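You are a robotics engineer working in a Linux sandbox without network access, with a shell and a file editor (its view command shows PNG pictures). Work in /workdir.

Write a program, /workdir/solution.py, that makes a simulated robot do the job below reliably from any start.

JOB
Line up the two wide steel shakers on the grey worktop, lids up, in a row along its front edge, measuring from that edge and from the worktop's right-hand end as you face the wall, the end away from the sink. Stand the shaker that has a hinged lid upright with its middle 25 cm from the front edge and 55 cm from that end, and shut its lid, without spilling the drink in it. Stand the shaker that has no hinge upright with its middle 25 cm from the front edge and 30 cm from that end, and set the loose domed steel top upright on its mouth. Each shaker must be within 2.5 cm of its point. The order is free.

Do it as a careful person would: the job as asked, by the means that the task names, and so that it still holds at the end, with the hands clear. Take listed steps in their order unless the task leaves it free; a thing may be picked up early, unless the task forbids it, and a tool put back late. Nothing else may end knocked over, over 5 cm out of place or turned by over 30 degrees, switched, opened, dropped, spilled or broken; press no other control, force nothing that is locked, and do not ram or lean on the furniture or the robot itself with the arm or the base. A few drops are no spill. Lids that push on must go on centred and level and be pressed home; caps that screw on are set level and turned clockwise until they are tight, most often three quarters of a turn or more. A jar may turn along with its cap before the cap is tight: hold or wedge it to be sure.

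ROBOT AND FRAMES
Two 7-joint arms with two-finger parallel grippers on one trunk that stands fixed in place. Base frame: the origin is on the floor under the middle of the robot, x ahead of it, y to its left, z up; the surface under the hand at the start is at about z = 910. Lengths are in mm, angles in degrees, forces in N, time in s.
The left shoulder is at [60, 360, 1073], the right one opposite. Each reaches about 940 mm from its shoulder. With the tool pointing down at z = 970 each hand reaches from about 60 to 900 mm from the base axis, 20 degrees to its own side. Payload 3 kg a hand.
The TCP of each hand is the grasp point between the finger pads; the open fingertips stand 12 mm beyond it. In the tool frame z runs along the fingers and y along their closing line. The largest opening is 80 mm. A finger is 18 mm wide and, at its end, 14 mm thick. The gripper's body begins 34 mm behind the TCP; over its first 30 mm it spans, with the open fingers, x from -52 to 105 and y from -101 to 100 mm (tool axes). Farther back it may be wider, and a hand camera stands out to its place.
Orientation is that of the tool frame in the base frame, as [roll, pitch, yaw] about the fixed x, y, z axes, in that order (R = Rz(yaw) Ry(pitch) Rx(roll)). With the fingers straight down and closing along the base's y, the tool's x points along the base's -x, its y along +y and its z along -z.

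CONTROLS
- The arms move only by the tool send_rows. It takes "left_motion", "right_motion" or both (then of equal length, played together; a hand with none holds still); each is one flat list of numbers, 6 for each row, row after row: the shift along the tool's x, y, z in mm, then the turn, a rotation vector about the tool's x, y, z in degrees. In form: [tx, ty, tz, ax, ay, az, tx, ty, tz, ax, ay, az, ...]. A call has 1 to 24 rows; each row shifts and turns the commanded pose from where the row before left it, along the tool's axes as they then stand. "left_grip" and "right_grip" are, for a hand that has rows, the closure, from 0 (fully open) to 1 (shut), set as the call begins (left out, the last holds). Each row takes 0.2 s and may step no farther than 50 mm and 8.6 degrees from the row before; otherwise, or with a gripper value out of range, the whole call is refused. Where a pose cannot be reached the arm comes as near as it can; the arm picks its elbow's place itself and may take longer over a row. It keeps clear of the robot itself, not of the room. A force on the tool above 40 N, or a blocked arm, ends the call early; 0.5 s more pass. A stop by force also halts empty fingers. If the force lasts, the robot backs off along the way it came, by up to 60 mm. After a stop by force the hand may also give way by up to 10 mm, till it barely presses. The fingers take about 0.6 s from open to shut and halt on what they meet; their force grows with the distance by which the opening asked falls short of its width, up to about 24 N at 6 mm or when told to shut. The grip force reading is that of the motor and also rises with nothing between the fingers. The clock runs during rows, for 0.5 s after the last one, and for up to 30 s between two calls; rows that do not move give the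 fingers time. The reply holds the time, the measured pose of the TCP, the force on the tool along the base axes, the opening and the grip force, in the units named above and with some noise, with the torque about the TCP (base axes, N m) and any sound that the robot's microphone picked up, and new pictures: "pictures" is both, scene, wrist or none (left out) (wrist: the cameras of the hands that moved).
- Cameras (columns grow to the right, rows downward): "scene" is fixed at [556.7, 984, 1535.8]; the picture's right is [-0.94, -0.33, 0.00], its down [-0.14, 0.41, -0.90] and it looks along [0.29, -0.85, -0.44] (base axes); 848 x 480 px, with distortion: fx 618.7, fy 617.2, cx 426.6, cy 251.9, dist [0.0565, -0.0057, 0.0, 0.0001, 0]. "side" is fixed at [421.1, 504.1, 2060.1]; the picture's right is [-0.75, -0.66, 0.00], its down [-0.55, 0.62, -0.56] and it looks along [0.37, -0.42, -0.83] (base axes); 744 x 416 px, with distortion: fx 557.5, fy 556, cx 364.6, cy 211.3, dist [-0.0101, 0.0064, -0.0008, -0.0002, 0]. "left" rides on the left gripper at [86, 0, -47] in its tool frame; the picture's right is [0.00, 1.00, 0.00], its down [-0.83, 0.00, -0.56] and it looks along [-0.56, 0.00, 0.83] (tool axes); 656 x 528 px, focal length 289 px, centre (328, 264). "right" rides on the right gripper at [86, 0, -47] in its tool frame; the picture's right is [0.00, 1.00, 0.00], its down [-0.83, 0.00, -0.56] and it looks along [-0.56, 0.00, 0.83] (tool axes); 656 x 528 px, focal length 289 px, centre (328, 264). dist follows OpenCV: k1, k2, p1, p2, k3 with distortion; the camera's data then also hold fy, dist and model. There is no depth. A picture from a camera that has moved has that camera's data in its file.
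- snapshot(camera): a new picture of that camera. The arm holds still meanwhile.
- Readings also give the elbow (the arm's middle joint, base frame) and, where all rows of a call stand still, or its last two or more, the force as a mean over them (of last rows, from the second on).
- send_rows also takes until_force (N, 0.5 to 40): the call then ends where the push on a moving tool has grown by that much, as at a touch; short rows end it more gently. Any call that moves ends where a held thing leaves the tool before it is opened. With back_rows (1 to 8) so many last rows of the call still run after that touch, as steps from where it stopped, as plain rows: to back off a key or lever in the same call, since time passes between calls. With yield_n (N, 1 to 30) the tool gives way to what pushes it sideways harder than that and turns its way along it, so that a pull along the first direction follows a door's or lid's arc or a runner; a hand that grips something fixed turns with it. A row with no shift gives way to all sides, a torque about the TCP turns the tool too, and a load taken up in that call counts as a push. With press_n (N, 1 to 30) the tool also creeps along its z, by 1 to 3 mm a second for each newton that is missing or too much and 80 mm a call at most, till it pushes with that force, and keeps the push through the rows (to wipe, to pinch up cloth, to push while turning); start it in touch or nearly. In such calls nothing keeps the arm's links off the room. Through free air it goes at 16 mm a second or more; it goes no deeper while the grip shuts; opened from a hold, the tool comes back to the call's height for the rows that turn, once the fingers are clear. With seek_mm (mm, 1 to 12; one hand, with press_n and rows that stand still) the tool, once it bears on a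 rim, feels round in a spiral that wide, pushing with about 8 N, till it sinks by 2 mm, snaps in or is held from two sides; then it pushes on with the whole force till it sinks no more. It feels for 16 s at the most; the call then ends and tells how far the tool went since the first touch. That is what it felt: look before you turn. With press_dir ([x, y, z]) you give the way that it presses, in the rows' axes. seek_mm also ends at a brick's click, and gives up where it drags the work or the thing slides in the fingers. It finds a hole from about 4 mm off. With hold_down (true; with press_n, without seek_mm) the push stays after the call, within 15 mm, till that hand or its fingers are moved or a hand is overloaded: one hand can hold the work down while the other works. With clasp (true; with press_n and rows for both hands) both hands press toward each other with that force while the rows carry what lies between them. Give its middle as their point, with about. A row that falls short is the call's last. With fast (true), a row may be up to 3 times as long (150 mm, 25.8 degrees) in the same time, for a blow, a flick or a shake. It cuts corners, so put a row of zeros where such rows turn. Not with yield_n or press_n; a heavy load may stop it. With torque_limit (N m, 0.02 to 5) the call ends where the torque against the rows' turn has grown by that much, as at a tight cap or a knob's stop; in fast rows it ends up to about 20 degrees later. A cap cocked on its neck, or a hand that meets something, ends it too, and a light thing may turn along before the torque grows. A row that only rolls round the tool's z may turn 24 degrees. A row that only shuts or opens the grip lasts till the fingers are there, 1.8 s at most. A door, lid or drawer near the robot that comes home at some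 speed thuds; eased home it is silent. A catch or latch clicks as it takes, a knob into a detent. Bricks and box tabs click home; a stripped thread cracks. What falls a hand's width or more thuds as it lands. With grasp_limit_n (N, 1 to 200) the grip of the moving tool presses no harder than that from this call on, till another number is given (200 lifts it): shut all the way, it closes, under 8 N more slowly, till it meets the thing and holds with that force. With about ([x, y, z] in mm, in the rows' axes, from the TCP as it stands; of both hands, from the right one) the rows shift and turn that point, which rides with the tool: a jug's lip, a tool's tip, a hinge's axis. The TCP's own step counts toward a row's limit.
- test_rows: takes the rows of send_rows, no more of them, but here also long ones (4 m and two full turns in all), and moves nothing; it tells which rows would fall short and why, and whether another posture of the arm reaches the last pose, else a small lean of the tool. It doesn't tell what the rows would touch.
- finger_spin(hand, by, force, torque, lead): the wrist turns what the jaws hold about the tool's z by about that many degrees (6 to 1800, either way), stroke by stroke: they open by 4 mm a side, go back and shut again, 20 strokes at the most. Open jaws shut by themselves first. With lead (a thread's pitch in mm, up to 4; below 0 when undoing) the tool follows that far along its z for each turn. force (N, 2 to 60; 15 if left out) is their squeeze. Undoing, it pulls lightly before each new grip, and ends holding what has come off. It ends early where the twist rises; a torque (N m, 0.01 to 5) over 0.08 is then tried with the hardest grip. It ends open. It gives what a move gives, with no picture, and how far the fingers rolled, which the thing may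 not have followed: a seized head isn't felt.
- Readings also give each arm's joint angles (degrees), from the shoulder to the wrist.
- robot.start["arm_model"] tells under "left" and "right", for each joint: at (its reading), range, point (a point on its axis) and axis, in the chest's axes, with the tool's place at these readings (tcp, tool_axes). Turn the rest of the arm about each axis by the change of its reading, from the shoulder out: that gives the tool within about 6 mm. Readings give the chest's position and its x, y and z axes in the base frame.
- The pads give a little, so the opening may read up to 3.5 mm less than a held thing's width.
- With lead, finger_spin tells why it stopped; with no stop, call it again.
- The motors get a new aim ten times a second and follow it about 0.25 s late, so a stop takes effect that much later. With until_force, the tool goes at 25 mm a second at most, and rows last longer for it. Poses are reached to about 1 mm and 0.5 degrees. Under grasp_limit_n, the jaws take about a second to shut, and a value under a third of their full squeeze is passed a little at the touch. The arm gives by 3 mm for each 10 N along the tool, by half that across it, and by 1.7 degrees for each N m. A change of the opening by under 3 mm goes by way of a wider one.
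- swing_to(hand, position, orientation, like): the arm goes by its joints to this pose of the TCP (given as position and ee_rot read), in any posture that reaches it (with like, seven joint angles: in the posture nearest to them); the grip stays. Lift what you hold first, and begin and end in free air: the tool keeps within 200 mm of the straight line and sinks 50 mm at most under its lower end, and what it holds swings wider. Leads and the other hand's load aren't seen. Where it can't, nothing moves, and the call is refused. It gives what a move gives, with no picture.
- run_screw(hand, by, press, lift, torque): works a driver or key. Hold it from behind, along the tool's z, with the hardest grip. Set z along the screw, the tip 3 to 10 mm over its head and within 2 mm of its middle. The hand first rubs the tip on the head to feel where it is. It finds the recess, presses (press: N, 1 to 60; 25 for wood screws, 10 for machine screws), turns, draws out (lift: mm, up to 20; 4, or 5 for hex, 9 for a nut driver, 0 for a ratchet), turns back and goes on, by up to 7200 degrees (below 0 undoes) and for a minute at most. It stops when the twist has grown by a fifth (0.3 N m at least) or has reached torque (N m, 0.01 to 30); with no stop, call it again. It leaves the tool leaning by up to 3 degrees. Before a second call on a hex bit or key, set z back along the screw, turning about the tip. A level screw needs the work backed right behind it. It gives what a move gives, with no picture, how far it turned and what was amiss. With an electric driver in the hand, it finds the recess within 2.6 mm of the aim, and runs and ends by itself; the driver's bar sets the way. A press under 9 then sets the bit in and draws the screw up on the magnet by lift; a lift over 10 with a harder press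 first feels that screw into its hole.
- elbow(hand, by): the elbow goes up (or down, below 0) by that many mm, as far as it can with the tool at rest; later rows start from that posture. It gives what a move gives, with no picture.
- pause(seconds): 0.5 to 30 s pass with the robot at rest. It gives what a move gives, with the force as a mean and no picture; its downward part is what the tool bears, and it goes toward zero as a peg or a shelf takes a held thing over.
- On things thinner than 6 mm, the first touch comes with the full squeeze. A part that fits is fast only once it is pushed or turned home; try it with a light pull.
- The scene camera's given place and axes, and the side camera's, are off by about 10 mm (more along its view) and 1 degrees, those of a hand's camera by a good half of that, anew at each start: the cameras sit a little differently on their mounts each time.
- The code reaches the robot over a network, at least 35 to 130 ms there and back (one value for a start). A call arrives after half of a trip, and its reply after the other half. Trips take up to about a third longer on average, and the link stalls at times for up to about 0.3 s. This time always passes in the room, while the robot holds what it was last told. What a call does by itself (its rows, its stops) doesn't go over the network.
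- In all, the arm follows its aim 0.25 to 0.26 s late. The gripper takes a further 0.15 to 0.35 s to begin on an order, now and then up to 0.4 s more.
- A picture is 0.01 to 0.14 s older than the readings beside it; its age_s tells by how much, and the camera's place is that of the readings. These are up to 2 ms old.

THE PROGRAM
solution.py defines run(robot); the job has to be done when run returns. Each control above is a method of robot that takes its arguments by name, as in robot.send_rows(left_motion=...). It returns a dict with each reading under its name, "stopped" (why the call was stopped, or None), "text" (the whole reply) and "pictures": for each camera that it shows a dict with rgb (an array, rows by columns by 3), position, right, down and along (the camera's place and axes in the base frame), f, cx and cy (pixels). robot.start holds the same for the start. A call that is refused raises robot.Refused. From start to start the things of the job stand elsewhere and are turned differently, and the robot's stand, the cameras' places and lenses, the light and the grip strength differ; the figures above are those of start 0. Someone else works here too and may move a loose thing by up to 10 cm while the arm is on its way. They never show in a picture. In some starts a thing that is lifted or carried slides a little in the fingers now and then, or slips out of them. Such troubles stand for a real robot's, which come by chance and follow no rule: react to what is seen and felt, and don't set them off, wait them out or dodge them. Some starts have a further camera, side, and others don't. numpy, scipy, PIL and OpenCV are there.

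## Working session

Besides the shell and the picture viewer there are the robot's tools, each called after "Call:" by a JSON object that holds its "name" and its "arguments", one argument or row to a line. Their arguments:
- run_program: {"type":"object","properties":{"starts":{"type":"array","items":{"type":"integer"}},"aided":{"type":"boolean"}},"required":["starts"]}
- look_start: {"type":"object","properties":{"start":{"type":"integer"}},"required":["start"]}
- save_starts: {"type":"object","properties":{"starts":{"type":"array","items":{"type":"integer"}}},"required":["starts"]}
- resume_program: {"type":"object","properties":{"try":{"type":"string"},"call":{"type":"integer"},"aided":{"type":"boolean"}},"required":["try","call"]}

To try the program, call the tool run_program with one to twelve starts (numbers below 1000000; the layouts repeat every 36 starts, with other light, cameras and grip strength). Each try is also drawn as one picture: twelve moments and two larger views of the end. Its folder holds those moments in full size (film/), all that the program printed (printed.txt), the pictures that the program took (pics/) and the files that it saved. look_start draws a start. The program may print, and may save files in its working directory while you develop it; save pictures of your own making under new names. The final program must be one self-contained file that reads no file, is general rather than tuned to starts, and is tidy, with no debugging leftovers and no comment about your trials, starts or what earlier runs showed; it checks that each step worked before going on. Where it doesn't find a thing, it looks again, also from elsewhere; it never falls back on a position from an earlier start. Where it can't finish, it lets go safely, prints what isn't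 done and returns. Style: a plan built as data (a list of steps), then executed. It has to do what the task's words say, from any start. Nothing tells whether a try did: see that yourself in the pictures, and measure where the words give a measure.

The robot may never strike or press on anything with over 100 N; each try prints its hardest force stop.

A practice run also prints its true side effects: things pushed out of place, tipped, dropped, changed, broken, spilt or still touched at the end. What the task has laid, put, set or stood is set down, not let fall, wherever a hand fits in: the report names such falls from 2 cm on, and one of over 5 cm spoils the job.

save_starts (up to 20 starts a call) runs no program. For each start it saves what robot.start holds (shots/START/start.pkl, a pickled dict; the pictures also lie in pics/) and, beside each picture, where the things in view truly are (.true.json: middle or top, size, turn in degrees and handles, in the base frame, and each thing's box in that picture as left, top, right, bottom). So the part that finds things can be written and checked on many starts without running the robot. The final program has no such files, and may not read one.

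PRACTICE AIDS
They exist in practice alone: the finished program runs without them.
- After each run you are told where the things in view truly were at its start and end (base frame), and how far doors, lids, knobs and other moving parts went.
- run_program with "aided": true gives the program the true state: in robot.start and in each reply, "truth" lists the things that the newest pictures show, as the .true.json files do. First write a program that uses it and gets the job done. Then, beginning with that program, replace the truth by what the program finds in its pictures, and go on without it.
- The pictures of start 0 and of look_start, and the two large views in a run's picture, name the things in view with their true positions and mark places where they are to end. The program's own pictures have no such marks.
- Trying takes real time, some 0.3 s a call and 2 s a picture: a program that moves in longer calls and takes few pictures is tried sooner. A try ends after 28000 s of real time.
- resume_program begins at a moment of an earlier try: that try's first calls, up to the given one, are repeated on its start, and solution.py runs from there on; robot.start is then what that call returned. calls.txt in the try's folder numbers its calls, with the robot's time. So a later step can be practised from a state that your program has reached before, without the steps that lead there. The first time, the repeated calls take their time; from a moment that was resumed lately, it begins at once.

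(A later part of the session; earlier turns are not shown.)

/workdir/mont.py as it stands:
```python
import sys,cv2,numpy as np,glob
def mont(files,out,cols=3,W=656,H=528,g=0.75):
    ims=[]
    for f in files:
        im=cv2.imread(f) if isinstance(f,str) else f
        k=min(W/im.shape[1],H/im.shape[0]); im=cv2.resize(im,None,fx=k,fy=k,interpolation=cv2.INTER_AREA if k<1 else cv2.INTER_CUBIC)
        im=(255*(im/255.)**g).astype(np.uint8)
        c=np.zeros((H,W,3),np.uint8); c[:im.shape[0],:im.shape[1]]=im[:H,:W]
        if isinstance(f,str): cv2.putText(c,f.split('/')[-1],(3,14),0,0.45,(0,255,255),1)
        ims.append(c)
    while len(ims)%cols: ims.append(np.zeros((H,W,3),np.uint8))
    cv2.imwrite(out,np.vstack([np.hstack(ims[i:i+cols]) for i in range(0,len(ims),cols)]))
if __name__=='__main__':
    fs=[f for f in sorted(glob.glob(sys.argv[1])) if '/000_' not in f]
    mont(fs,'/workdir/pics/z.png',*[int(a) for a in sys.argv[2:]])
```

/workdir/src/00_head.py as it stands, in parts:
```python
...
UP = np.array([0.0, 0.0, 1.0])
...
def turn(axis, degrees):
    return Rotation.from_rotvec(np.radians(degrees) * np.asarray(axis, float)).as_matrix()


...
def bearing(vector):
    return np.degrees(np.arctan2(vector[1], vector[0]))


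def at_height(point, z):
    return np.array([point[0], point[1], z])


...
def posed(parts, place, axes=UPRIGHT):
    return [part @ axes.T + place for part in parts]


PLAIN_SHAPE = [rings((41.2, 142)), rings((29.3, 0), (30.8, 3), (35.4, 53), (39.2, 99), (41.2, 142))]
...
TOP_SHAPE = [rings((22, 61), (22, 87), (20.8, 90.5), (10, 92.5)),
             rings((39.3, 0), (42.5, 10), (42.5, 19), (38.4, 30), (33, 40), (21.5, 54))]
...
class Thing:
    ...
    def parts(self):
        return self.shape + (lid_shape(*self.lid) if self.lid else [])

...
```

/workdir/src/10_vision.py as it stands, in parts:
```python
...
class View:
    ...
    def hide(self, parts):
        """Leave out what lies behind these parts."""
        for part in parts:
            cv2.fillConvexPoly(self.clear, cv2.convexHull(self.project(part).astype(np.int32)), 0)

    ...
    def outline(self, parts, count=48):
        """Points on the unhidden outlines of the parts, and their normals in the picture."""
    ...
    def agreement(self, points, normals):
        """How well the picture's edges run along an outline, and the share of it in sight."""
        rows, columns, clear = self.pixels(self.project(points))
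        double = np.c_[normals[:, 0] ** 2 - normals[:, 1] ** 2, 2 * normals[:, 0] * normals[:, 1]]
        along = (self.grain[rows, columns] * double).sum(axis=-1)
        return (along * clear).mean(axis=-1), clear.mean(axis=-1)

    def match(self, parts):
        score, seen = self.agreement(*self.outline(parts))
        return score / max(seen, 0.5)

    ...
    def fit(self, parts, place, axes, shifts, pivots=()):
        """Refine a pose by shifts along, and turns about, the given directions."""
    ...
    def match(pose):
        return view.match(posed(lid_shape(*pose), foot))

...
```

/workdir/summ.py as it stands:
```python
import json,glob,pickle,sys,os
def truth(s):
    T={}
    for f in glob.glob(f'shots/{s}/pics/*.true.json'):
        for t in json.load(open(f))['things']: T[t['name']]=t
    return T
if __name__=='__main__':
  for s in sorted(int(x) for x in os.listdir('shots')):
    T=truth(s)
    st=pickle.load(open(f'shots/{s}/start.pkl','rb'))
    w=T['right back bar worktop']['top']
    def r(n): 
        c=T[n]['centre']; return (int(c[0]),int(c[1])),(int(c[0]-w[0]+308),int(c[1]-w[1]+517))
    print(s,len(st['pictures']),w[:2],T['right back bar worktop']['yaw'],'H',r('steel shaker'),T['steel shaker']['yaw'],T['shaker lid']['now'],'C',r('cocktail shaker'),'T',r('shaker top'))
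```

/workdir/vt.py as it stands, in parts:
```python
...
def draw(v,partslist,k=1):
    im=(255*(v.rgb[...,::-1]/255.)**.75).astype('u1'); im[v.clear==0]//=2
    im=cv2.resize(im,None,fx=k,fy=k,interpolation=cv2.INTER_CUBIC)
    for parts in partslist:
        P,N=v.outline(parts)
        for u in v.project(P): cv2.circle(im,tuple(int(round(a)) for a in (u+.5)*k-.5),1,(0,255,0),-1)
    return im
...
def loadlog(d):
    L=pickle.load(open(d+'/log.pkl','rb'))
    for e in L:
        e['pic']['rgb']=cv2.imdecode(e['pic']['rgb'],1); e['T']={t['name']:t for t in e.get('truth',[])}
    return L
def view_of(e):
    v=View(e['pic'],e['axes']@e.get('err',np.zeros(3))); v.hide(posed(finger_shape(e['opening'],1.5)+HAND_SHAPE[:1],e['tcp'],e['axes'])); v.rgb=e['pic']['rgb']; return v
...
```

```bash
cd /workdir && grep -E 'stopped|find reach 8 ' runs/020_start209/trace.txt | awk '$1>208 && $1<280' | cut -c1-140;  grep -E 'stopped|find reach 8 |set_open' runs/020_start201/trace.txt | awk '$1>197 && $1<260' | cut -c1-140; grep -E 'find reach 8 ' runs/020_start20[03467]/trace.txt | awk '$2>200' | cut -c1-100 | head -20; cat > t19.py <<'E'
from vt import *
from mont import mont
import sys
ims=[]
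for a in sys.argv[1:]:
    run,t=a.split(':'); L=loadlog('runs/'+run)
    e=min(L,key=lambda e:abs(e['t']-float(t))); v=view_of(e); T=e['T']; parts=[]
    if 'shaker top' in T:
        c=np.array(T['shaker top']['centre']); ax=np.array(T['shaker top']['handles'][0])-c; A=turn(UP,bearing(ax))@turn([0,1,0],104); f=c-46.25*A[:,2]
        m=v.fit(TOP_SHAPE,f,A,np.eye(3)[:2],[UP]); parts=[posed(TOP_SHAPE,m.place,m.axes)]
        q0=m.quality; im=draw(v,parts)
        if 'cocktail shaker' in T: v.hide(posed(PLAIN_SHAPE,at_height(T['cocktail shaker']['centre'],910)))
        print(a,e['t'],f'q {q0:.2f} hidden {v.match(parts[0]):.2f}',v.agreement(*v.outline(parts[0])))
        ims.append(im)
mont(ims,'pics/z.png',min(3,len(ims)),656,528,1)
E
python3 t19.py 020_start202:201 020_start202:209 020_start204:230 020_start204:238 020_start206:264 020_start209:224
```

```text
 227.1 find reach 8 q 0.48 [ 736.  -305.3  955.8] slant 104.0
 231.4     move r 10 [806.6, -309.2, 946.2] [-180.    2.   -4.] F [-0.4, 0.7, 0.6] T [-0.01, -0.01, -0.02] w 79.9 stopped in row 10 (right h
 231.4 PRINT have the domed top upright: the right hand was stopped in row 10 (right hand): the force on the tool changed by as much as was 
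 248.8 find reach 8 q 0.54 [ 740.9 -306.6  955.8] slant 104.0
 253.0     move r 10 [809.8, -314.0, 945.9] [-180.    2.   -5.] F [0.4, 0.2, 0.7] T [0.0, 0.04, 0.0] w 79.9 stopped in row 10 (right hand): 
 253.0 PRINT have the domed top upright: the right hand was stopped in row 10 (right hand): the force on the tool changed by as much as was 
 270.4 find reach 8 q 0.56 [ 740.8 -306.1  955.8] slant 104.0
 274.5     move r 10 [811.3, -310.8, 945.1] [-180.    2.   -4.] F [0.4, -0.1, 0.3] T [-0.01, 0.01, 0.01] w 79.9 stopped in row 9 (right hand
 274.5 PRINT have the domed top upright: the right hand was stopped in row 9 (right hand): the force on the tool changed by as much as was a
 216.7 find reach 8 q 0.47 [ 724.5 -295.3  955.8] slant 104.0
 221.0     move r 10 [793.1, -308.7, 938.8] [-180.   10.  -10.] F [0.2, -0.1, 0.7] T [0.02, -0.01, -0.02] w 80.0 stopped in row 10 (right ha
 221.0 PRINT have the domed top upright: the right hand was stopped in row 10 (right hand): the force on the tool changed by as much as was 
 239.1 find reach 8 q 0.45 [ 730.1 -297.9  955.8] slant 104.0
 245.7     set_opening r 5 [800.5, -307.9, 938.0] [-180.   10.   -9.] F [0.4, 0.0, 0.0] T [0.0, -0.01, 0.0] w 45.0  
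 251.5     move r 8 [827.3, -312.5, 992.8] [-180.  -62.   -0.] F [-0.9, -0.3, 0.3] T [0.03, 0.0, 0.02] w 45.0 stopped in row 6 (right hand):
 253.4     set_opening r 5 [827.3, -312.5, 992.9] [-180.  -62.   -0.] F [-0.9, -0.6, -0.2] T [-0.02, -0.01, -0.03] w 80.0  
runs/020_start200/trace.txt: 209.9 find reach 8 q 0.75 [ 738.6 -417.9  910. ] slant 0.0
runs/020_start200/trace.txt: 248.6 find reach 8 q 0.73 [ 780.1 -441.9  910. ] slant 0.0
runs/020_start200/trace.txt: 287.2 find reach 8 q 0.59 [ 691.3 -352.4  955.8] slant 104.0
runs/020_start200/trace.txt: 322.8 find reach 8 q 0.75 [ 645.7 -316.   910. ] slant 0.0
runs/020_start200/trace.txt: 349.6 find reach 8 q 0.77 [ 625.9 -317.1  910. ] slant 0.0
runs/020_start203/trace.txt: 209.7 find reach 8 q 0.74 [ 747.7 -290.9  910. ] slant 0.0
runs/020_start203/trace.txt: 247.3 find reach 8 q 0.79 [ 780.6 -203.1  910. ] slant 0.0
runs/020_start203/trace.txt: 313.2 find reach 8 q 0.48 [ 688.2 -237.6  955.8] slant 104.0
runs/020_start203/trace.txt: 349.6 find reach 8 q 0.83 [640.8 -77.6 910. ] slant 0.0
runs/020_start203/trace.txt: 397.2 find reach 8 q 0.68 [ 629.2 -316.7  910. ] slant 0.0
runs/020_start204/trace.txt: 200.6 find reach 8 q 0.72 [ 699.8 -247.   910. ] slant 0.0
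runs/020_start204/trace.txt: 304.1 find reach 8 q 0.76 [ 780.3 -153.9  910. ] slant 0.0
runs/020_start204/trace.txt: 339.1 find reach 8 q 0.60 [ 724.3 -141.8  955.8] slant 104.0
runs/020_start204/trace.txt: 373.6 find reach 8 q 0.81 [ 917.9 -257.2  910. ] slant 0.0
runs/020_start204/trace.txt: 411.1 find reach 8 q 0.71 [ 647.8 -258.7  910. ] slant 0.0
runs/020_start206/trace.txt: 203.5 find reach 8 q 0.68 [ 779.8 -191.8  910. ] slant 0.0
runs/020_start206/trace.txt: 264.7 find reach 8 q 0.35 [ 637.9 -283.9  955.8] slant 104.0
runs/020_start206/trace.txt: 282.8 find reach 8 q 0.36 [ 637.8 -283.9  955.8] slant 104.0
runs/020_start206/trace.txt: 300.6 find reach 8 q 0.38 [ 638.2 -284.   955.8] slant 104.0
runs/020_start206/trace.txt: 318.6 find reach 8 q 0.39 [ 638.1 -284.4  955.8] slant 104.0
020_start202:201 201.1 q 0.69 hidden 0.77 (np.float64(0.63363747443499), np.float64(0.825))
020_start202:209 209.8 q 0.64 hidden 0.70 (np.float64(0.5781007686104715), np.float64(0.8271604938271605))
020_start204:230 230.2 q 0.44 hidden 0.44 (np.float64(0.4442286422235055), np.float64(1.0))
020_start204:238 238.7 q 0.42 hidden 0.42 (np.float64(0.4199304268822779), np.float64(1.0))
020_start206:264 264.7 q 0.37 hidden 0.37 (np.float64(0.36727645733153774), np.float64(1.0))
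020_start209:224 227.1 q 0.49 hidden 0.49 (np.float64(0.48939094346199397), np.float64(1.0))
```

View /workdir/pics/z.png

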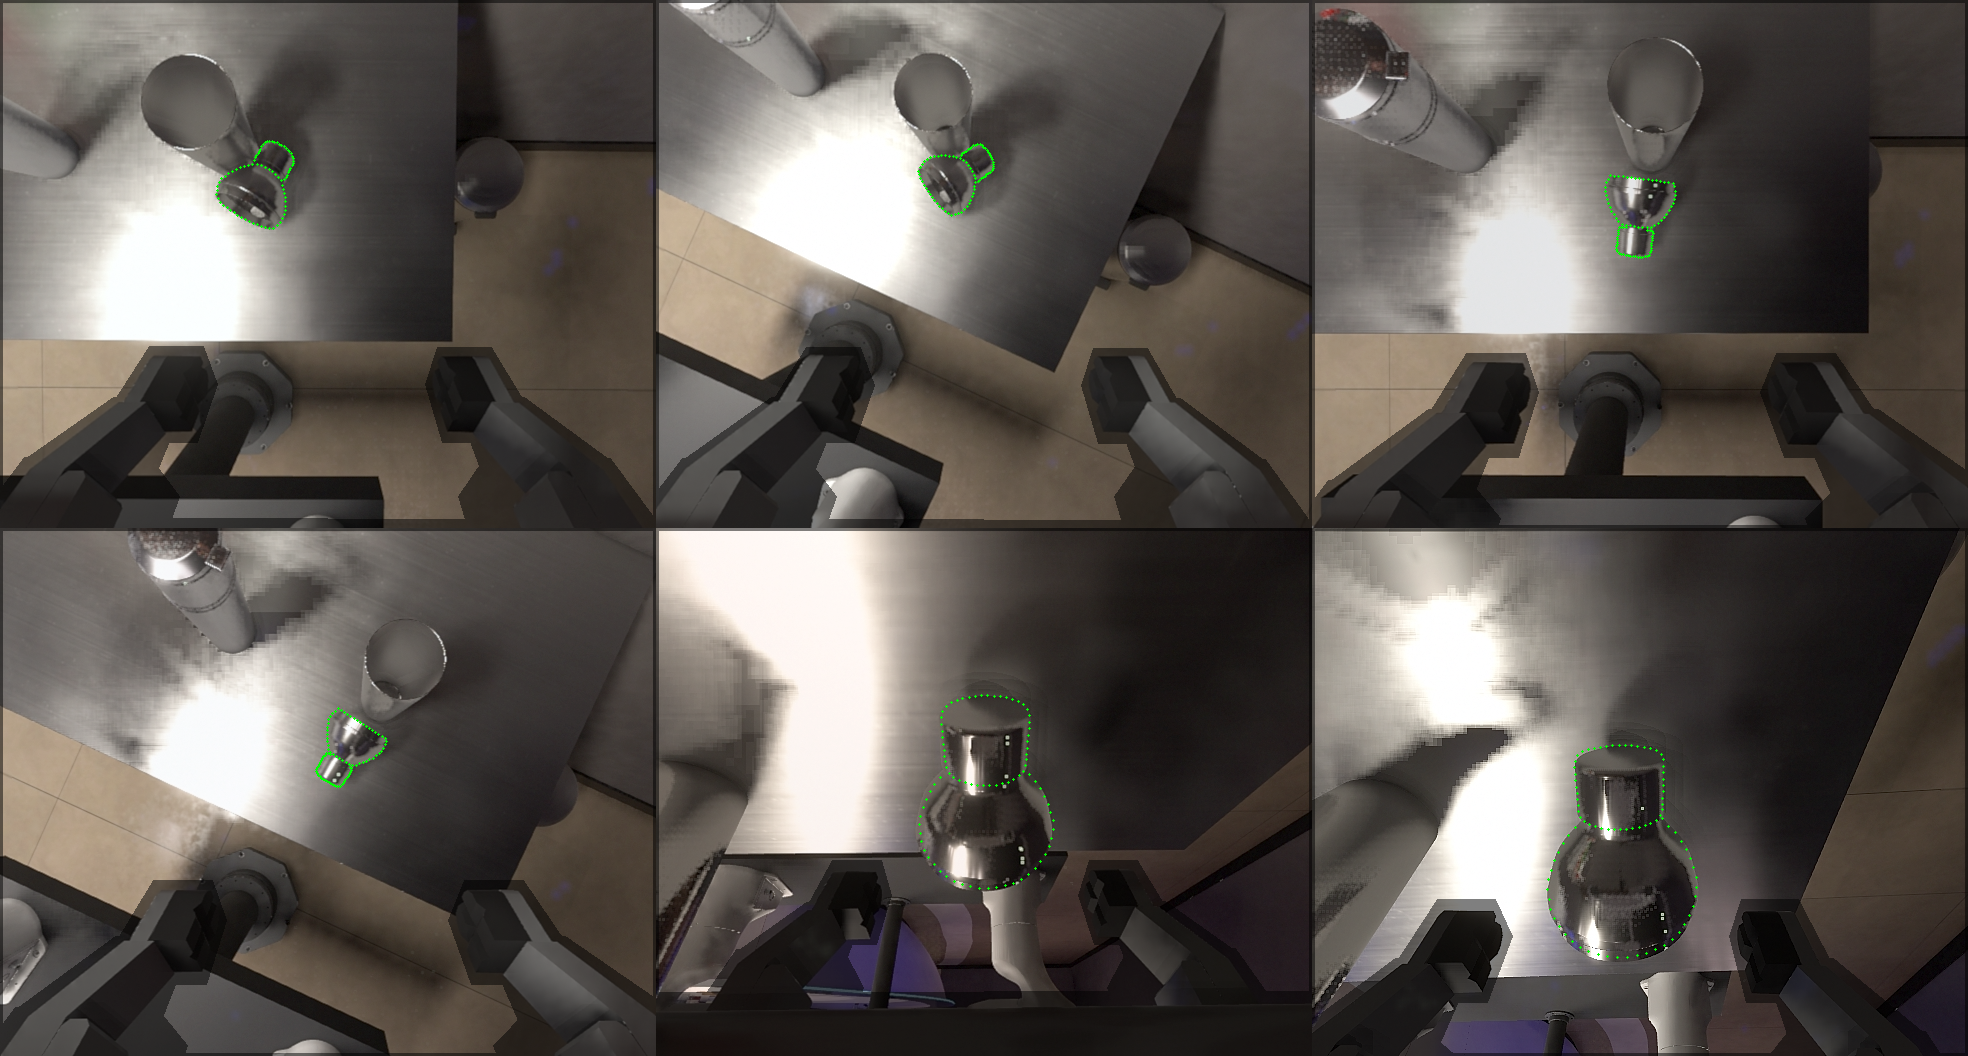

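```bash
cd /workdir && ls && wc -l src/* dev/* && cat src/00_head.py
```

```text
brief.sh
crop.py
dev
edit.py
kin.py
margins.py
mk.sh
mont.py
old
pics
prof.py
runs
shots
solution.py
src
start0
summ.py
t1.py
t10.py
t11.py
t12.py
t13.py
t14.py
t15.py
t16.py
t17.py
t18.py
t19.py
t2.py
t3.py
t4.py
t5.py
t6.py
t7.py
t8.py
t9.py
th.sh
tr.sh
vt.py
  151 src/00_head.py
  184 src/10_vision.py
  158 src/20_arm.py
  544 src/30_job.py
   37 dev/base.py
   10 dev/e1.py
   27 dev/e2.py
   40 dev/e3.py
   26 dev/e4.py
   35 dev/e5.py
   26 dev/e6.py
   27 dev/e7.py
   26 dev/e8.py
   25 dev/throw.py
   56 dev/wrap.py
 1372 total
"""Line up two steel shakers on the worktop, shut the hinged lid and set the loose top on.

The shakers are wider than the jaws, so each is pinched by its rim. Things are found by matching
the outlines of their known shapes in the pictures of the hand cameras.
Lengths are in mm, angles in degrees and forces in N, in the robot's base frame unless noted.
"""
import itertools
from collections import Counter, namedtuple
from functools import partial

import cv2
import numpy as np
from scipy import ndimage
from scipy.spatial.transform import Rotation

WORKTOP_Z = 910.0
UP = np.array([0.0, 0.0, 1.0])
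UPRIGHT = np.eye(3)


class Setback(Exception):
    """An action could not go on as planned."""


# ---------------------------------------------------------------------------- geometry

def turn(axis, degrees):
    return Rotation.from_rotvec(np.radians(degrees) * np.asarray(axis, float)).as_matrix()


def righting(axis):
    """The least turn that brings this direction upright."""
    pivot = np.cross(axis, UP)
    return turn(pivot / (np.linalg.norm(pivot) + 1e-12), slant(axis))


def slant(axis):
    return np.degrees(np.arccos(np.clip(axis[2], -1, 1)))


def level(degrees):
    """The level unit vector with this bearing."""
    return np.array([np.cos(np.radians(degrees)), np.sin(np.radians(degrees)), 0.0])


def bearing(vector):
    return np.degrees(np.arctan2(vector[1], vector[0]))


def at_height(point, z):
    return np.array([point[0], point[1], z])


def gap(a, b):
    """The level distance between points."""
    return np.linalg.norm(np.asarray(a)[..., :2] - np.asarray(b)[..., :2], axis=-1)


def spread(reach, step):
    """Evenly spaced offsets to both sides of zero."""
    count = int(np.ceil(reach / step))
    return np.arange(-count, count + 1) * float(step)


# ---------------------------------------------------------------------------- shapes
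# A shape is a list of convex parts, each a cloud of points.

def rings(*profile):
    """Points on the circles (radius, height) of a turned part."""
    angle = np.linspace(0, 2 * np.pi, 72, endpoint=False)
    return np.vstack([np.c_[r * np.cos(angle), r * np.sin(angle), np.full(72, float(z))]
                      for r, z in profile])


def block(xs, ys, zs):
    return np.array(list(itertools.product(xs, ys, zs)), float)


def posed(parts, place, axes=UPRIGHT):
    return [part @ axes.T + place for part in parts]


PLAIN_SHAPE = [rings((41.2, 142)), rings((29.3, 0), (30.8, 3), (35.4, 53), (39.2, 99), (41.2, 142))]
HINGED_SHAPE = [rings((43.1, 165)), rings((32, 0), (33.5, 4), (37.5, 60), (42.2, 118), (43.1, 165))]
TOP_SHAPE = [rings((22, 61), (22, 87), (20.8, 90.5), (10, 92.5)),
             rings((39.3, 0), (42.5, 10), (42.5, 19), (38.4, 30), (33, 40), (21.5, 54))]
HINGE_OUT, HINGE_HEIGHT = 48.0, 168.0
SPIGOT = 10.0

# The top rests on its side with the cap dipping, and with the middle of its foot at this height.
LYING_SLANT, LYING_Z = 104.0, WORKTOP_Z + 45.8
LYING = [turn(UP, way) @ turn([0, 1, 0], LYING_SLANT) for way in range(0, 360, 10)]
ASKEW = [turn(level(way), angle) for angle in (6, 12, 18) for way in range(0, 360, 30)]


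def lid_shape(hinge_bearing, opening):
    """The lid's disc and tab, about the foot of its shaker."""
    disc = rings((43, -1.8), (43, 2.2), (33, -1.8), (20, -1.8)) - [HINGE_OUT, 0, 0]
    tab = block((-90, -105), (-10.7, 10.7), (2, 4))
    swung = posed([disc, tab], [HINGE_OUT, 0, HINGE_HEIGHT], turn([0, 1, 0], opening))
    return posed(swung, 0, turn(UP, hinge_bearing))


def finger_shape(opening, margin=0.0):
    """Pads, backs and shank faces of both fingers, in tool axes; with a margin, all that they hide."""
    if margin:
        parts = [block((-9 - margin, 9 + margin), (-margin, 15 + margin), (-7 - margin, 10 + margin)),
                 np.vstack([block((-9, 9 + margin), (8 - margin, 16 + margin), (-6,)),
                            block((-11, 11 + margin), (9 - margin, 26 + margin), (-23,))]),
                 block((-11, 11 + margin), (-margin, 26 + margin), (-22, -36))]
    else:
        parts = [block((-8.7, 8.7), (0.3, 9.5), (-6.3, 9.5)),
                 block((-8.7, 8.7), (9.5, 14.8), (-6.3, 9.5)),
                 np.vstack([block((9,), (8.5, 16), (-6.5,)), block((10.4,), (20, 26), (-23.4,))])]
    return [(part + [0, opening / 2, 0]) * [1, side, 1] for side in (-1, 1) for part in parts]


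# The gripper's face, its body, the camera and the wrist, in tool axes.
HAND_SHAPE = [block((-17, 17), (-102, 102), (-34, -52)), block((-28, 28), (-102, 102), (-50, -100)),
              block((30, 108), (-22, 22), (-32, -78)), block((-52, 52), (-52, 52), (-62, -150)),
              block((-65, 65), (-65, 65), (-150, -270))]


class Thing:
    """A thing of the job, with the pose of the middle of its foot as last seen."""

    def __init__(self, name, shape):
        self.name, self.shape = name, shape
        self.height = max(part[:, 2].max() for part in shape)
        self.radius = max(part[:, 0].max() for part in shape)
        self.foot, self.axes = None, UPRIGHT
        self.lid = None
        self.fresh = False

    @property
    def parts(self):
        return self.shape + (lid_shape(*self.lid) if self.lid else [])

    @property
    def body(self):
        return posed(self.parts, self.foot, self.axes)

    @property
    def middle(self):
        return self.foot + self.height / 2 * self.axes[:, 2]

    @property
    def span(self):
        """The lowest and the highest level of the thing without its lid."""
        heights = np.vstack(posed(self.shape, self.foot, self.axes))[:, 2]
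        return heights.min(), heights.max()
```

```bash
cd /workdir && cat src/30_job.py
```

```text
# ---------------------------------------------------------------------------- the job

LIFT = 10.0
FELT = 0.7
HOVER = 24.0
CROSSING = SPIGOT + 35.0
LID_GIVE = 6.0
CAP_GRIP = 72.0
SWING_Z = WORKTOP_Z + 95.0
TILTS = (20, 27, 34, 41, 48, 55, 62)
SPARE_POINTS = [(250, 135), (110, 190), (390, 190), (110, 425)]
SURVEYS = [{"right": [(680, -380, 0), (740, -120, 0)], "left": [(780, 120, 0), (800, 320, 0)]},
           {"right": [(600, -500, -20), (800, -400, 20), (800, -150, 20)],
            "left": [(640, 0, -20), (820, 200, -20), (780, 430, 15)]}]

Grip = namedtuple("Grip", "offset axes opening widths awkwardness route")
Hold = namedtuple("Hold", "arm thing grip offset stance")


def rim_grips(shaker, goal):
    """Pinches of the wall at one side of the mouth, as deep as the gripper's face allows."""
    for side, heading, tilt in itertools.product((-1, 1), range(-60, 71, 5), TILTS):
        depth = min(16.0, 35 * np.cos(np.radians(tilt)) - 15 * np.sin(np.radians(tilt)) - 4)
        offset = (shaker.height - depth) * UP + (shaker.radius - 2) * level(heading + 90 * side)
        axes = tool_axes(heading, tilt, -4 * side)
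        route = [(goal + offset + lift * UP, axes) for lift in (0, 25)]
        yield Grip(offset, axes, 34, (1.5, 14), ((tilt - 29) / 8.5) ** 2, route)


def cap_grips(top, goal):
    """Grips across the small cap on the dome."""
    for heading, tilt in itertools.product(range(-90, 91, 10), TILTS):
        offset, axes = CAP_GRIP * top.axes[:, 2], tool_axes(heading, tilt)
        route = [(goal + offset + lift * UP, axes) for lift in (0, 25)]
        yield Grip(offset, axes, 80, (36, 52), ((tilt - 34) / 7) ** 2, route)


def righting_grips(top, goals):
    """Grips across the cap of the lying top, with routes that swing it most of the way up over a goal."""
    offset = CAP_GRIP * top.axes[:, 2]
    cap = top.foot + offset
    for heading, tilts, last_tilt in ((bearing(offset), (-18, -10, -2), 62), (bearing(-offset), (48, 38, 28), -45)):
        for tilt, last_heading, goal in itertools.product(tilts, (30, 0, -45, -90), goals):
            stages = np.linspace([*cap[:2], heading, tilt], [*goal[:2], last_heading, last_tilt], 7)
            route = [(np.array([x, y, SWING_Z]), tool_axes(*angles)) for x, y, *angles in stages]
            slant_left = LYING_SLANT - abs(last_tilt - tilt)
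            effort = gap(cap, goal) / 50 + abs(last_heading - heading) / 30
            yield Grip(offset, tool_axes(heading, tilt), 80, (36, 52), (slant_left / 10) ** 2 + effort, route)


def raking_grips(top, away):
    """Places for the shut fingertips beyond the lying top, with routes that draw it nearer."""
    bulge = top.foot + 20 * top.axes[:, 2]
    for heading, tilt in itertools.product(away + spread(40, 10), TILTS[:5]):
        axes = tool_axes(heading, tilt)
        z = top.span[1] + 3 - (np.vstack(HAND_SHAPE) @ axes.T)[:, 2].min()
        route = [(at_height(bulge + beyond * level(heading), z), axes) for beyond in np.linspace(55, -135, 6)]
        yield Grip(route[0][0] - top.foot, axes, 0, None, tilt / 3 + abs(heading - away) / 10, route)


class Job:
    """What is known of the worktop, and the actions and checks that the plan is made of."""

    def __init__(self, robot):
        self.right, self.left = Arm(robot, "right"), Arm(robot, "left")
        self.plain = Thing("plain shaker", PLAIN_SHAPE)
        self.hinged = Thing("hinged shaker", HINGED_SHAPE)
        self.top = Thing("domed top", TOP_SHAPE)
        self.things = [self.top, self.plain, self.hinged]
        self.corner = None
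        self.hold = None
        self.lid_pushed = self.lid_pressed = self.top_is_stuck = self.looked_over = False

    def point(self, from_front, from_end):
        return self.corner.place + self.corner.axes @ [from_front, from_end, 0]

    def seat(self):
        """Where the top's foot lies when it sits in the plain shaker's mouth."""
        return self.plain.foot + (self.plain.height - SPIGOT) * UP

    def top_is_up(self):
        return self.top.foot is not None and self.top.foot[2] > WORKTOP_Z + 60

    def top_is_at_mouth(self):
        return self.is_found(self.plain) and gap(self.top.foot, self.plain.foot) < 60

    def others(self, thing):
        return [other for other in self.things if other is not thing and other.foot is not None]

    def use(self, arm):
        """Get the other arm out of this one's way."""
        (self.left if arm is self.right else self.right).park()
        return arm

    def arm_for(self, thing):
        return self.use(self.left if thing is self.hinged else self.right)

    # ------------------------------------------------------------------------ finding things

    def survey(self):
        """Look over the whole worktop, then from elsewhere, till all that is missing has been seen."""
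        for places in SURVEYS:
            views = [self.use(arm).look_down(np.array([x, y, 0.0]), TRAVEL_Z + 50, heading)
                     for arm in (self.left, self.right) for x, y, heading in places[arm.hand]]
            if self.corner or self.measure_corner(views[-len(places["right"]):]):
                for thing in self.things:
                    if not self.is_found(thing):
                        self.spot(thing, views)
            if all(map(self.is_found, self.things)):
                return

    def measure_corner(self, views):
        """Find the worktop's corner in views from high up, then measure it from close by."""
        rough = find_corner(views)
        if rough.quality < WELL_SEEN:
            return False
        close = find_corner([self.right.look_down(rough.place + rough.axes @ [40, along, 0], WORKTOP_Z + 130)
                             for along in (90, 450)])
        self.corner = close if close.quality > WELL_SEEN and gap(close.place, rough.place) < 25 else rough
        return True

    def spot(self, thing, views):
        """Find a thing anywhere on the worktop, clear of the other ones. The top may lie on its side."""
        xs, ys = (c + np.arange(30, far, 4.0) for c, far in zip(self.corner.place, (530, 950)))
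        best = SEEN
        for z, axes in [(WORKTOP_Z, UPRIGHT)] + [(LYING_Z, axes) for axes in LYING if thing is self.top]:
            places = block(xs, ys, [z])
            quality = match_map(views, posed(thing.shape, z * UP, axes), xs, ys).ravel()
            quality *= self.is_free(thing, places, axes)
            if quality.max() > best:
                best, thing.foot, thing.axes = quality.max(), places[quality.argmax()], axes
            if best > WELL_SEEN and thing.axes is UPRIGHT:
                break

    def is_free(self, thing, foot, axes):
        """Whether a thing in this pose would be on the worktop, and not where a shaker stands."""
        middle = foot + thing.height / 2 * axes[:, 2]
        apart = [gap(middle, other.foot) > 60 for other in self.others(thing) if other is not self.top]
        return np.all([((middle - self.corner.place) @ self.corner.axes).min(axis=-1) > 0, *apart], axis=0)

    def sight(self, thing):
        """Unless its pose is fresh, look at a thing from above, and from elsewhere if it doesn't show."""
        aslant = 100 * level(0) * (thing is self.top and self.top_is_at_mouth())
        for z, heading, reach in ((TRAVEL_Z, 0, 130), (TRAVEL_Z + 50, 25, 180)):
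            if not thing.fresh:
                view = self.arm_for(thing).look_down(thing.foot - aslant, z, heading)
                if thing is self.top:
                    thing.fresh = self.follow_top(view, reach)
                else:
                    thing.fresh = self.follow(thing, view, 20, self.lid_pushed) or self.follow(thing, view, reach)
                if thing.fresh and thing is self.hinged:
                    thing.fresh = self.follow_lid(view)
        if not thing.fresh:
            thing.foot = None
            raise Setback(f"the {thing.name} is not where it was")

    def follow(self, thing, view, reach, with_lid=False):
        """Update a thing's place from a view. False if it doesn't show within reach of the last one."""
        match = view.find(thing.parts if with_lid else thing.shape, thing.foot, reach, stances=[thing.axes])
        if match.quality < SEEN or not (thing is self.top or self.is_free(thing, match.place, match.axes)):
            return False
        thing.foot = match.place
        return True

    def follow_lid(self, view):
        """The lid is either seen raised, or has been pushed down."""
        raised = find_raised_lid(view, self.hinged.foot)
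        if raised:
            self.hinged.lid, self.lid_pushed, self.lid_pressed = raised, False, False
        return bool(raised) or self.lid_pushed

    def follow_top(self, view, reach):
        """The top may sit on the plain shaker's mouth, or stand or lie on the worktop."""
        top = self.top
        matches = [self.match_on_mouth(view) if self.top_is_at_mouth() else NO_MATCH]
        for shaker in self.others(top):
            view.hide(shaker.body)
        for within in (20, reach):
            if max(match.quality for match in matches) < WELL_SEEN:
                standing = view.find(TOP_SHAPE, at_height(top.foot, WORKTOP_Z), within)
                lying = view.find(TOP_SHAPE, at_height(top.foot, LYING_Z), within + 45, stances=LYING, pivots=[UP])
                matches += [match for match in (standing, lying) if self.is_free(top, match.place, match.axes)]
        match = max(matches, key=lambda found: found.quality)
        if match.quality < SEEN:
            return False
        top.foot, top.axes = match.place, match.axes
        return True

    def match_on_mouth(self, view):
        """How the top sits on the plain shaker, level or askew, unless an empty mouth matches better."""
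        seated = view.find(TOP_SHAPE, self.seat(), 10)
        askew = view.find(TOP_SHAPE, self.seat(), 10, (0, 5, 10), ASKEW, np.eye(3)[:2])
        match = askew if askew.quality > seated.quality + 0.08 else seated
        return match if match.quality > view.find(PLAIN_SHAPE, self.plain.foot, 6).quality else NO_MATCH

    def see_top_and_mouth(self):
        """Measure the held top and the plain shaker's mouth in one picture."""
        arm, top = self.hold.arm, self.top
        view = arm.view()
        across, slides = arm.axes[:, 1], np.arange(-36, 4, 3)
        swings = [turn(across, angle) @ top.axes for angle in spread(12, 4)]
        straight = view.find(TOP_SHAPE, top.foot, 6, slides, [top.axes])
        swung = view.find(TOP_SHAPE, top.foot, 14, slides, swings, [across])
        match = swung if swung.quality > straight.quality + 0.15 else straight
        if match.quality < WELL_SEEN:
            return False
        top.foot, top.axes = match.place, match.axes
        self.note_hold(arm, top, self.hold.grip)
        view.hide(top.body)
        return self.follow(self.plain, view, 15)

    # ------------------------------------------------------------------------ handling things

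    def disturb(self, place):
        """Whatever stands near a place where a hand works has to be looked at again."""
        self.looked_over = False
        for thing in self.things:
            thing.fresh = thing.fresh and gap(thing.foot, place) > 200

    def obstacles(self, thing):
        """Points on the other things and along the clutter at the wall."""
        wall = [self.point(500, along) + z * UP for along in range(450, 1000, 25) for z in range(0, 280, 25)]
        return np.vstack(wall + [part for other in self.others(thing) for part in other.body])

    def choose_grip(self, arm, thing, grips):
        """The roomiest of the grips that the arm can reach and whose route it can follow."""
        fixed = near = self.obstacles(thing)
        if thing.lid:
            near = np.vstack([fixed, *posed(lid_shape(*thing.lid), thing.foot + LID_GIVE * level(thing.lid[0]))])
        natural = bearing(thing.foot - arm.shoulder) / 2
        ranked = []
        for grip in grips:
            start = thing.foot + grip.offset
            hover = at_height(start, thing.span[1] + HOVER)
            spare = min(arm.spare_reach(*pose) for pose in [(hover, grip.axes), *grip.route])
            if spare < 2:
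                continue
            high = arm.over(hover, grip.axes)[0]
            way_down = [*np.linspace(high, hover, 6), *np.linspace(start, hover, 5, endpoint=False)]
            room = min(*(clearance(place, grip.axes, grip.opening, near) for place in way_down),
                       *(clearance(*pose, grip.opening, fixed) for pose in grip.route))
            if room > (5 if thing is self.top else 1):
                twist = abs(bearing(grip.axes[:, 0]) - natural)
                merit = min(room, 15) + min(spare, 24) / 4 - twist / 10 - grip.awkwardness
                ranked.append((merit, grip, [high, hover, start]))
        for _, grip, places in sorted(ranked, key=lambda entry: -entry[0])[:40]:
            if arm.can_follow(*[(place, grip.axes) for place in places], *grip.route):
                return grip
        self.top_is_stuck |= thing is self.top
        raise Setback(f"there is no way to grip the {thing.name}")

    def take(self, thing, grips):
        """Come down on a thing, watching that it stays there, and take it with one of the grips."""
        self.disturb(thing.foot)
        arm = self.arm_for(thing)
        grip = self.choose_grip(arm, thing, grips)
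        hover = at_height(thing.foot + grip.offset, thing.span[1] + HOVER)
        high = arm.over(hover, grip.axes)[0]
        arm.reach((high, grip.axes), opening=grip.opening)
        summit = np.vstack(thing.body)[:, 2].max()
        for above in np.arange(0, summit + HOVER + 1 - hover[2], 40)[::-1]:
            stage = hover + (high - hover) * above / (high[2] - hover[2])
            arm.reach((stage, grip.axes), step=25, until_force=2)
            if not self.follow(thing, arm.view(), 8, with_lid=True):
                raise Setback(f"the {thing.name} is no longer under the hand")
        target = thing.foot + grip.offset
        arm.reach((at_height(target, hover[2] - 5), grip.axes), (target, grip.axes), step=10, until_force=2)
        arm.set_opening(0)
        self.note_hold(arm, thing, grip)
        self.check_hold()
        self.top_is_stuck &= thing is not self.top

    def note_hold(self, arm, thing, grip):
        self.hold = Hold(arm, thing, grip, arm.axes.T @ (thing.foot - arm.position), arm.axes.T @ thing.axes)

    def check_hold(self):
        """Update the held thing's pose, and make sure that it is still between the fingers."""
        arm, thing, grip, offset, stance = self.hold
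        thing.foot, thing.axes = arm.position + arm.axes @ offset, arm.axes @ stance
        if not grip.widths[0] < arm.opening < grip.widths[1]:
            self.let_go()
            raise Setback(f"the fingers don't hold the {thing.name}")

    def bring(self, *places, **options):
        """Move the held thing, upright, with its foot through these places. True if nothing stopped it."""
        arm, thing = self.hold[:2]
        correction = righting(thing.axes[:, 2])
        grip = correction @ (arm.position - thing.foot)
        free = arm.move(*[(place + grip, correction @ arm.axes) for place in places], **options)
        self.check_hold()
        return free

    def set_down(self):
        """Lower the held thing till something bears it, and let go."""
        arm, thing = self.hold[:2]
        arm.move((arm.position + (WORKTOP_Z - 8 - thing.span[0]) * UP, arm.axes), step=3, until_force=2.5)
        self.check_hold()
        self.let_go()

    def let_go(self):
        arm, thing, grip = self.hold[:3]
        self.hold = None
        thing.foot, thing.axes = at_height(thing.foot, WORKTOP_Z), UPRIGHT
        self.disturb(thing.foot)
        arm.set_opening(grip.opening)
        arm.rise()

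    def upright_grips(self, thing, goal):
        if self.lies(thing):
            raise Setback(f"the {thing.name} lies on its side")
        return cap_grips(thing, goal) if thing is self.top else rim_grips(thing, goal)

    def carry(self, thing, goal):
        """Move a thing to a place on the worktop, lifting it no more than it takes."""
        self.take(thing, self.upright_grips(thing, goal))
        self.put(goal, LIFT + SPIGOT * (thing is self.top and self.top_is_up()))

    def put(self, goal, lift):
        """Take the held thing toward the goal for as long as it hangs freely and firmly, and set it down."""
        arm, thing = self.hold[:2]
        if self.bring(thing.foot + lift * UP, step=5) and arm.load() > FELT:
            self.bring(at_height(goal, thing.foot[2]), step=15, until_force=FELT)
        self.set_down()

    def get_clear(self):
        """Put down whatever is held and take the hands out from among the things."""
        if self.hold:
            self.set_down()
        for arm in (self.left, self.right):
            arm.rise()

    # ------------------------------------------------------------------------ steps and their checks

    @staticmethod
    def is_found(thing):
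        return thing.foot is not None

    @staticmethod
    def lies(thing):
        return slant(thing.axes[:, 2]) > 60

    def top_has_room(self):
        """A top that no grip fits needs the plain shaker out of the way."""
        self.sight(self.top)
        return not self.top_is_stuck or self.top_is_up() or gap(self.top.middle, self.plain.foot) > 170

    def put_plain_aside(self):
        def room(place):
            return gap(np.linspace(self.plain.foot, place, 6)[1:], self.top.middle).min()

        self.sight(self.plain)
        self.carry(self.plain, max((self.point(*point) for point in SPARE_POINTS), key=room))

    def clear_of_shakers(self, grips):
        """The grips whose routes keep the top away from the shakers."""
        feet = [shaker.foot for shaker in self.others(self.top)]
        return [grip for grip in grips if all(gap(place, foot) > 130 for place, _ in grip.route for foot in feet)]

    def top_is_in_reach(self):
        self.sight(self.top)
        return not (self.top_is_stuck and self.lies(self.top) and gap(self.top.middle, self.right.shoulder) > 690)

    def rake_top_nearer(self):
        top, arm = self.top, self.arm_for(self.top)
        grip = self.choose_grip(arm, top, self.clear_of_shakers(raking_grips(top, bearing(top.foot - arm.shoulder))))
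        start, end = grip.route[0], grip.route[-1]
        self.disturb(top.foot)
        arm.reach(arm.over(*start), opening=0)
        arm.move((start[0] + 40 * UP, grip.axes), start, step=25, until_force=2)
        arm.move(end, step=10, until_force=12)
        top.foot, self.top_is_stuck = arm.position, False

    def top_is_upright(self):
        self.sight(self.top)
        return not self.lies(self.top)

    def stand_top_up(self):
        """Swing the lying top most of the way up by its cap, and let it settle on its foot."""
        goals = [self.point(*point) for point in SPARE_POINTS]
        self.take(self.top, self.clear_of_shakers(righting_grips(self.top, goals)))
        self.hold.arm.move(*self.hold.grip.route, step=20)
        self.check_hold()
        self.set_down()

    def way_is_clear(self, point):
        """The top isn't stuck, and the plain shaker is on its point or can get there without meeting it."""
        if self.top_is_stuck:
            return False
        if self.stands(self.plain, point):
            return True
        return gap(np.linspace(self.plain.foot, self.point(*point), 20), self.top.foot).min() > 95

    def spare_place(self):
        """A free place for the top, near its shaker."""
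        places = [self.point(*point) for point in SPARE_POINTS]
        return max(places, key=lambda place: min(160, gap(place, self.plain.foot)))

    def put_top_aside(self):
        self.carry(self.top, self.spare_place())

    def stands(self, shaker, point):
        """Whether a shaker is on its point. An open one, which can be gripped again, has to be well on it."""
        if shaker is self.plain and self.is_found(self.top):
            self.sight(self.top)
        if shaker is self.plain and self.top_is_up():
            shaker.foot = at_height(self.top.foot, WORKTOP_Z)
        else:
            self.sight(shaker)
        covered = self.top_is_up() if shaker is self.plain else self.lid_pushed
        return gap(shaker.foot, self.point(*point)) < (21 if covered else 10)

    def stand(self, shaker, point):
        if shaker is self.hinged and self.lid_pushed:
            raise Setback("its lid is down, so that its rim can't be gripped")
        self.carry(shaker, self.point(*point))

    def lid_is_shut(self):
        self.sight(self.hinged)
        return self.lid_pressed

    def shut_lid(self):
        """Push the lid over along its arc with the shut fingertips, then press it down."""
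        shaker = self.hinged
        self.disturb(shaker.foot)
        arm = self.arm_for(shaker)
        hinge, opening = shaker.lid
        inward = -level(hinge)
        axes = tool_axes(np.clip(hinge - 110, -35, 40))

        def behind(angle, radius=86.0, off=16.0):
            cos, sin = np.cos(np.radians(angle)), np.sin(np.radians(angle))
            across, up = radius * cos - off * sin - HINGE_OUT, radius * sin + off * cos + HINGE_HEIGHT
            return shaker.foot + across * inward + up * UP, axes

        start = behind(opening)[0] - 35 * inward, axes
        arm.reach(arm.over(*start), opening=0)
        arm.reach(start, step=15, until_force=2)
        view = arm.view()
        if not (self.follow(shaker, view, 8) or self.follow(shaker, view, 8, with_lid=True)):
            raise Setback(f"the {shaker.name} is no longer by the hand")
        shaker.lid, self.lid_pushed = (hinge, 0.0), True
        arm.reach(*[behind(angle) for angle in np.r_[np.arange(opening - 2, 12, -7), 12]], step=12)
        touched = not arm.move(behind(0, 70, 4), step=2, until_force=8)
        self.lid_pressed = touched and arm.position[2] < behind(0, 70, 30)[0][2]
        arm.rise()

    def top_is_on(self):
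        self.sight(self.top)
        return self.top_is_up() and slant(self.top.axes[:, 2]) < 4

    def put_top_on(self):
        """Lift the top beside the shaker, see how it hangs, and ease it into the mouth."""
        top, plain = self.top, self.plain
        self.take(top, self.upright_grips(top, self.seat()))
        ahead = level(bearing(self.hold.arm.axes[:, 0]))
        side = level(bearing(level(bearing(top.foot - plain.foot)) - 2 * ahead))
        for _ in range(3):
            z = max(self.seat()[2] + CROSSING, top.foot[2] + 18)
            self.bring(at_height(top.foot, z), at_height(plain.foot + 100 * side, z), step=30, smooth=True)
            if not self.see_top_and_mouth():
                break
            if self.ease_top_in():
                self.let_go()
                return
        self.put(self.spare_place(), 0)

    def ease_top_in(self):
        """Lower the top over the mouth, and a little to each side if it meets the rim. True if it sits."""
        top, seat = self.top, self.seat()
        z = max(top.foot[2], seat[2] + SPIGOT + 8)
        for aside in [0 * UP] + [2 * level(way) for way in (0, 120, 240)]:
            self.bring(at_height(top.foot, z), at_height(seat + aside, z), step=25, smooth=True)
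            if self.bring(seat + aside - 6 * UP, step=2.5, until_force=3):
                return False
            if top.foot[2] < seat[2] + SPIGOT / 2:
                return True
            z = top.foot[2] + 6
        return False

    def look_over(self):
        """Have all things looked at anew by the checks of the other steps."""
        for thing in self.things:
            thing.fresh = False
        self.looked_over = True


# ---------------------------------------------------------------------------- the plan

Step = namedtuple("Step", "aim needs is_done act attempts", defaults=[10])
PLAIN_POINT, HINGED_POINT = (250, 300), (250, 550)


def make_plan(job):
    plain, hinged, top, left, right = job.plain, job.hinged, job.top, job.left, job.right
    return [
        Step("face the left hand's camera out", [], left.camera_faces_out, left.face_camera_out),
        Step("face the right hand's camera out", [], right.camera_faces_out, right.face_camera_out),
        Step("find the domed top", [], partial(job.is_found, top), job.survey, 3),
        Step("find the plain shaker", [], partial(job.is_found, plain), job.survey, 3),
        Step("find the hinged shaker", [], partial(job.is_found, hinged), job.survey, 3),
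        Step("have room round the domed top", [plain, top], job.top_has_room, job.put_plain_aside, 5),
        Step("have the domed top within reach", [top], job.top_is_in_reach, job.rake_top_nearer, 5),
        Step("have the domed top upright", [top], job.top_is_upright, job.stand_top_up),
        Step("have the domed top out of the plain shaker's way", [plain, top],
             partial(job.way_is_clear, PLAIN_POINT), job.put_top_aside),
        Step("stand the plain shaker on its point", [plain],
             partial(job.stands, plain, PLAIN_POINT), partial(job.stand, plain, PLAIN_POINT)),
        Step("stand the hinged shaker on its point", [hinged],
             partial(job.stands, hinged, HINGED_POINT), partial(job.stand, hinged, HINGED_POINT)),
        Step("shut the hinged lid", [hinged], job.lid_is_shut, job.shut_lid),
        Step("set the domed top on the plain shaker", [plain, top], job.top_is_on, job.put_top_on),
        Step("see that it all still holds", [], lambda: job.looked_over, job.look_over),
        Step("take the left hand clear", [], left.is_parked, left.park),
        Step("take the right hand clear", [], right.is_parked, right.park),
    ]


def execute(plan, job, robot):
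    """Act on the first step whose check fails, over and over. Returns the steps that had to be given up."""
    made = Counter()
    while True:
        open_steps = [step for step in plan
                      if made[step.aim] <= step.attempts and all(map(job.is_found, step.needs))]
        for step in open_steps:
            try:
                job.get_clear()
                if step.is_done():
                    continue
                if made[step.aim] < step.attempts:
                    step.act()
            except (Setback, robot.Refused) as setback:
                print(f"{step.aim}: {setback}")
            made[step.aim] += 1
            break
        else:
            return [step for step in plan if step not in open_steps]


def run(robot):
    job = Job(robot)
    for step in execute(make_plan(job), job, robot):
        print("Not done:", step.aim)
```

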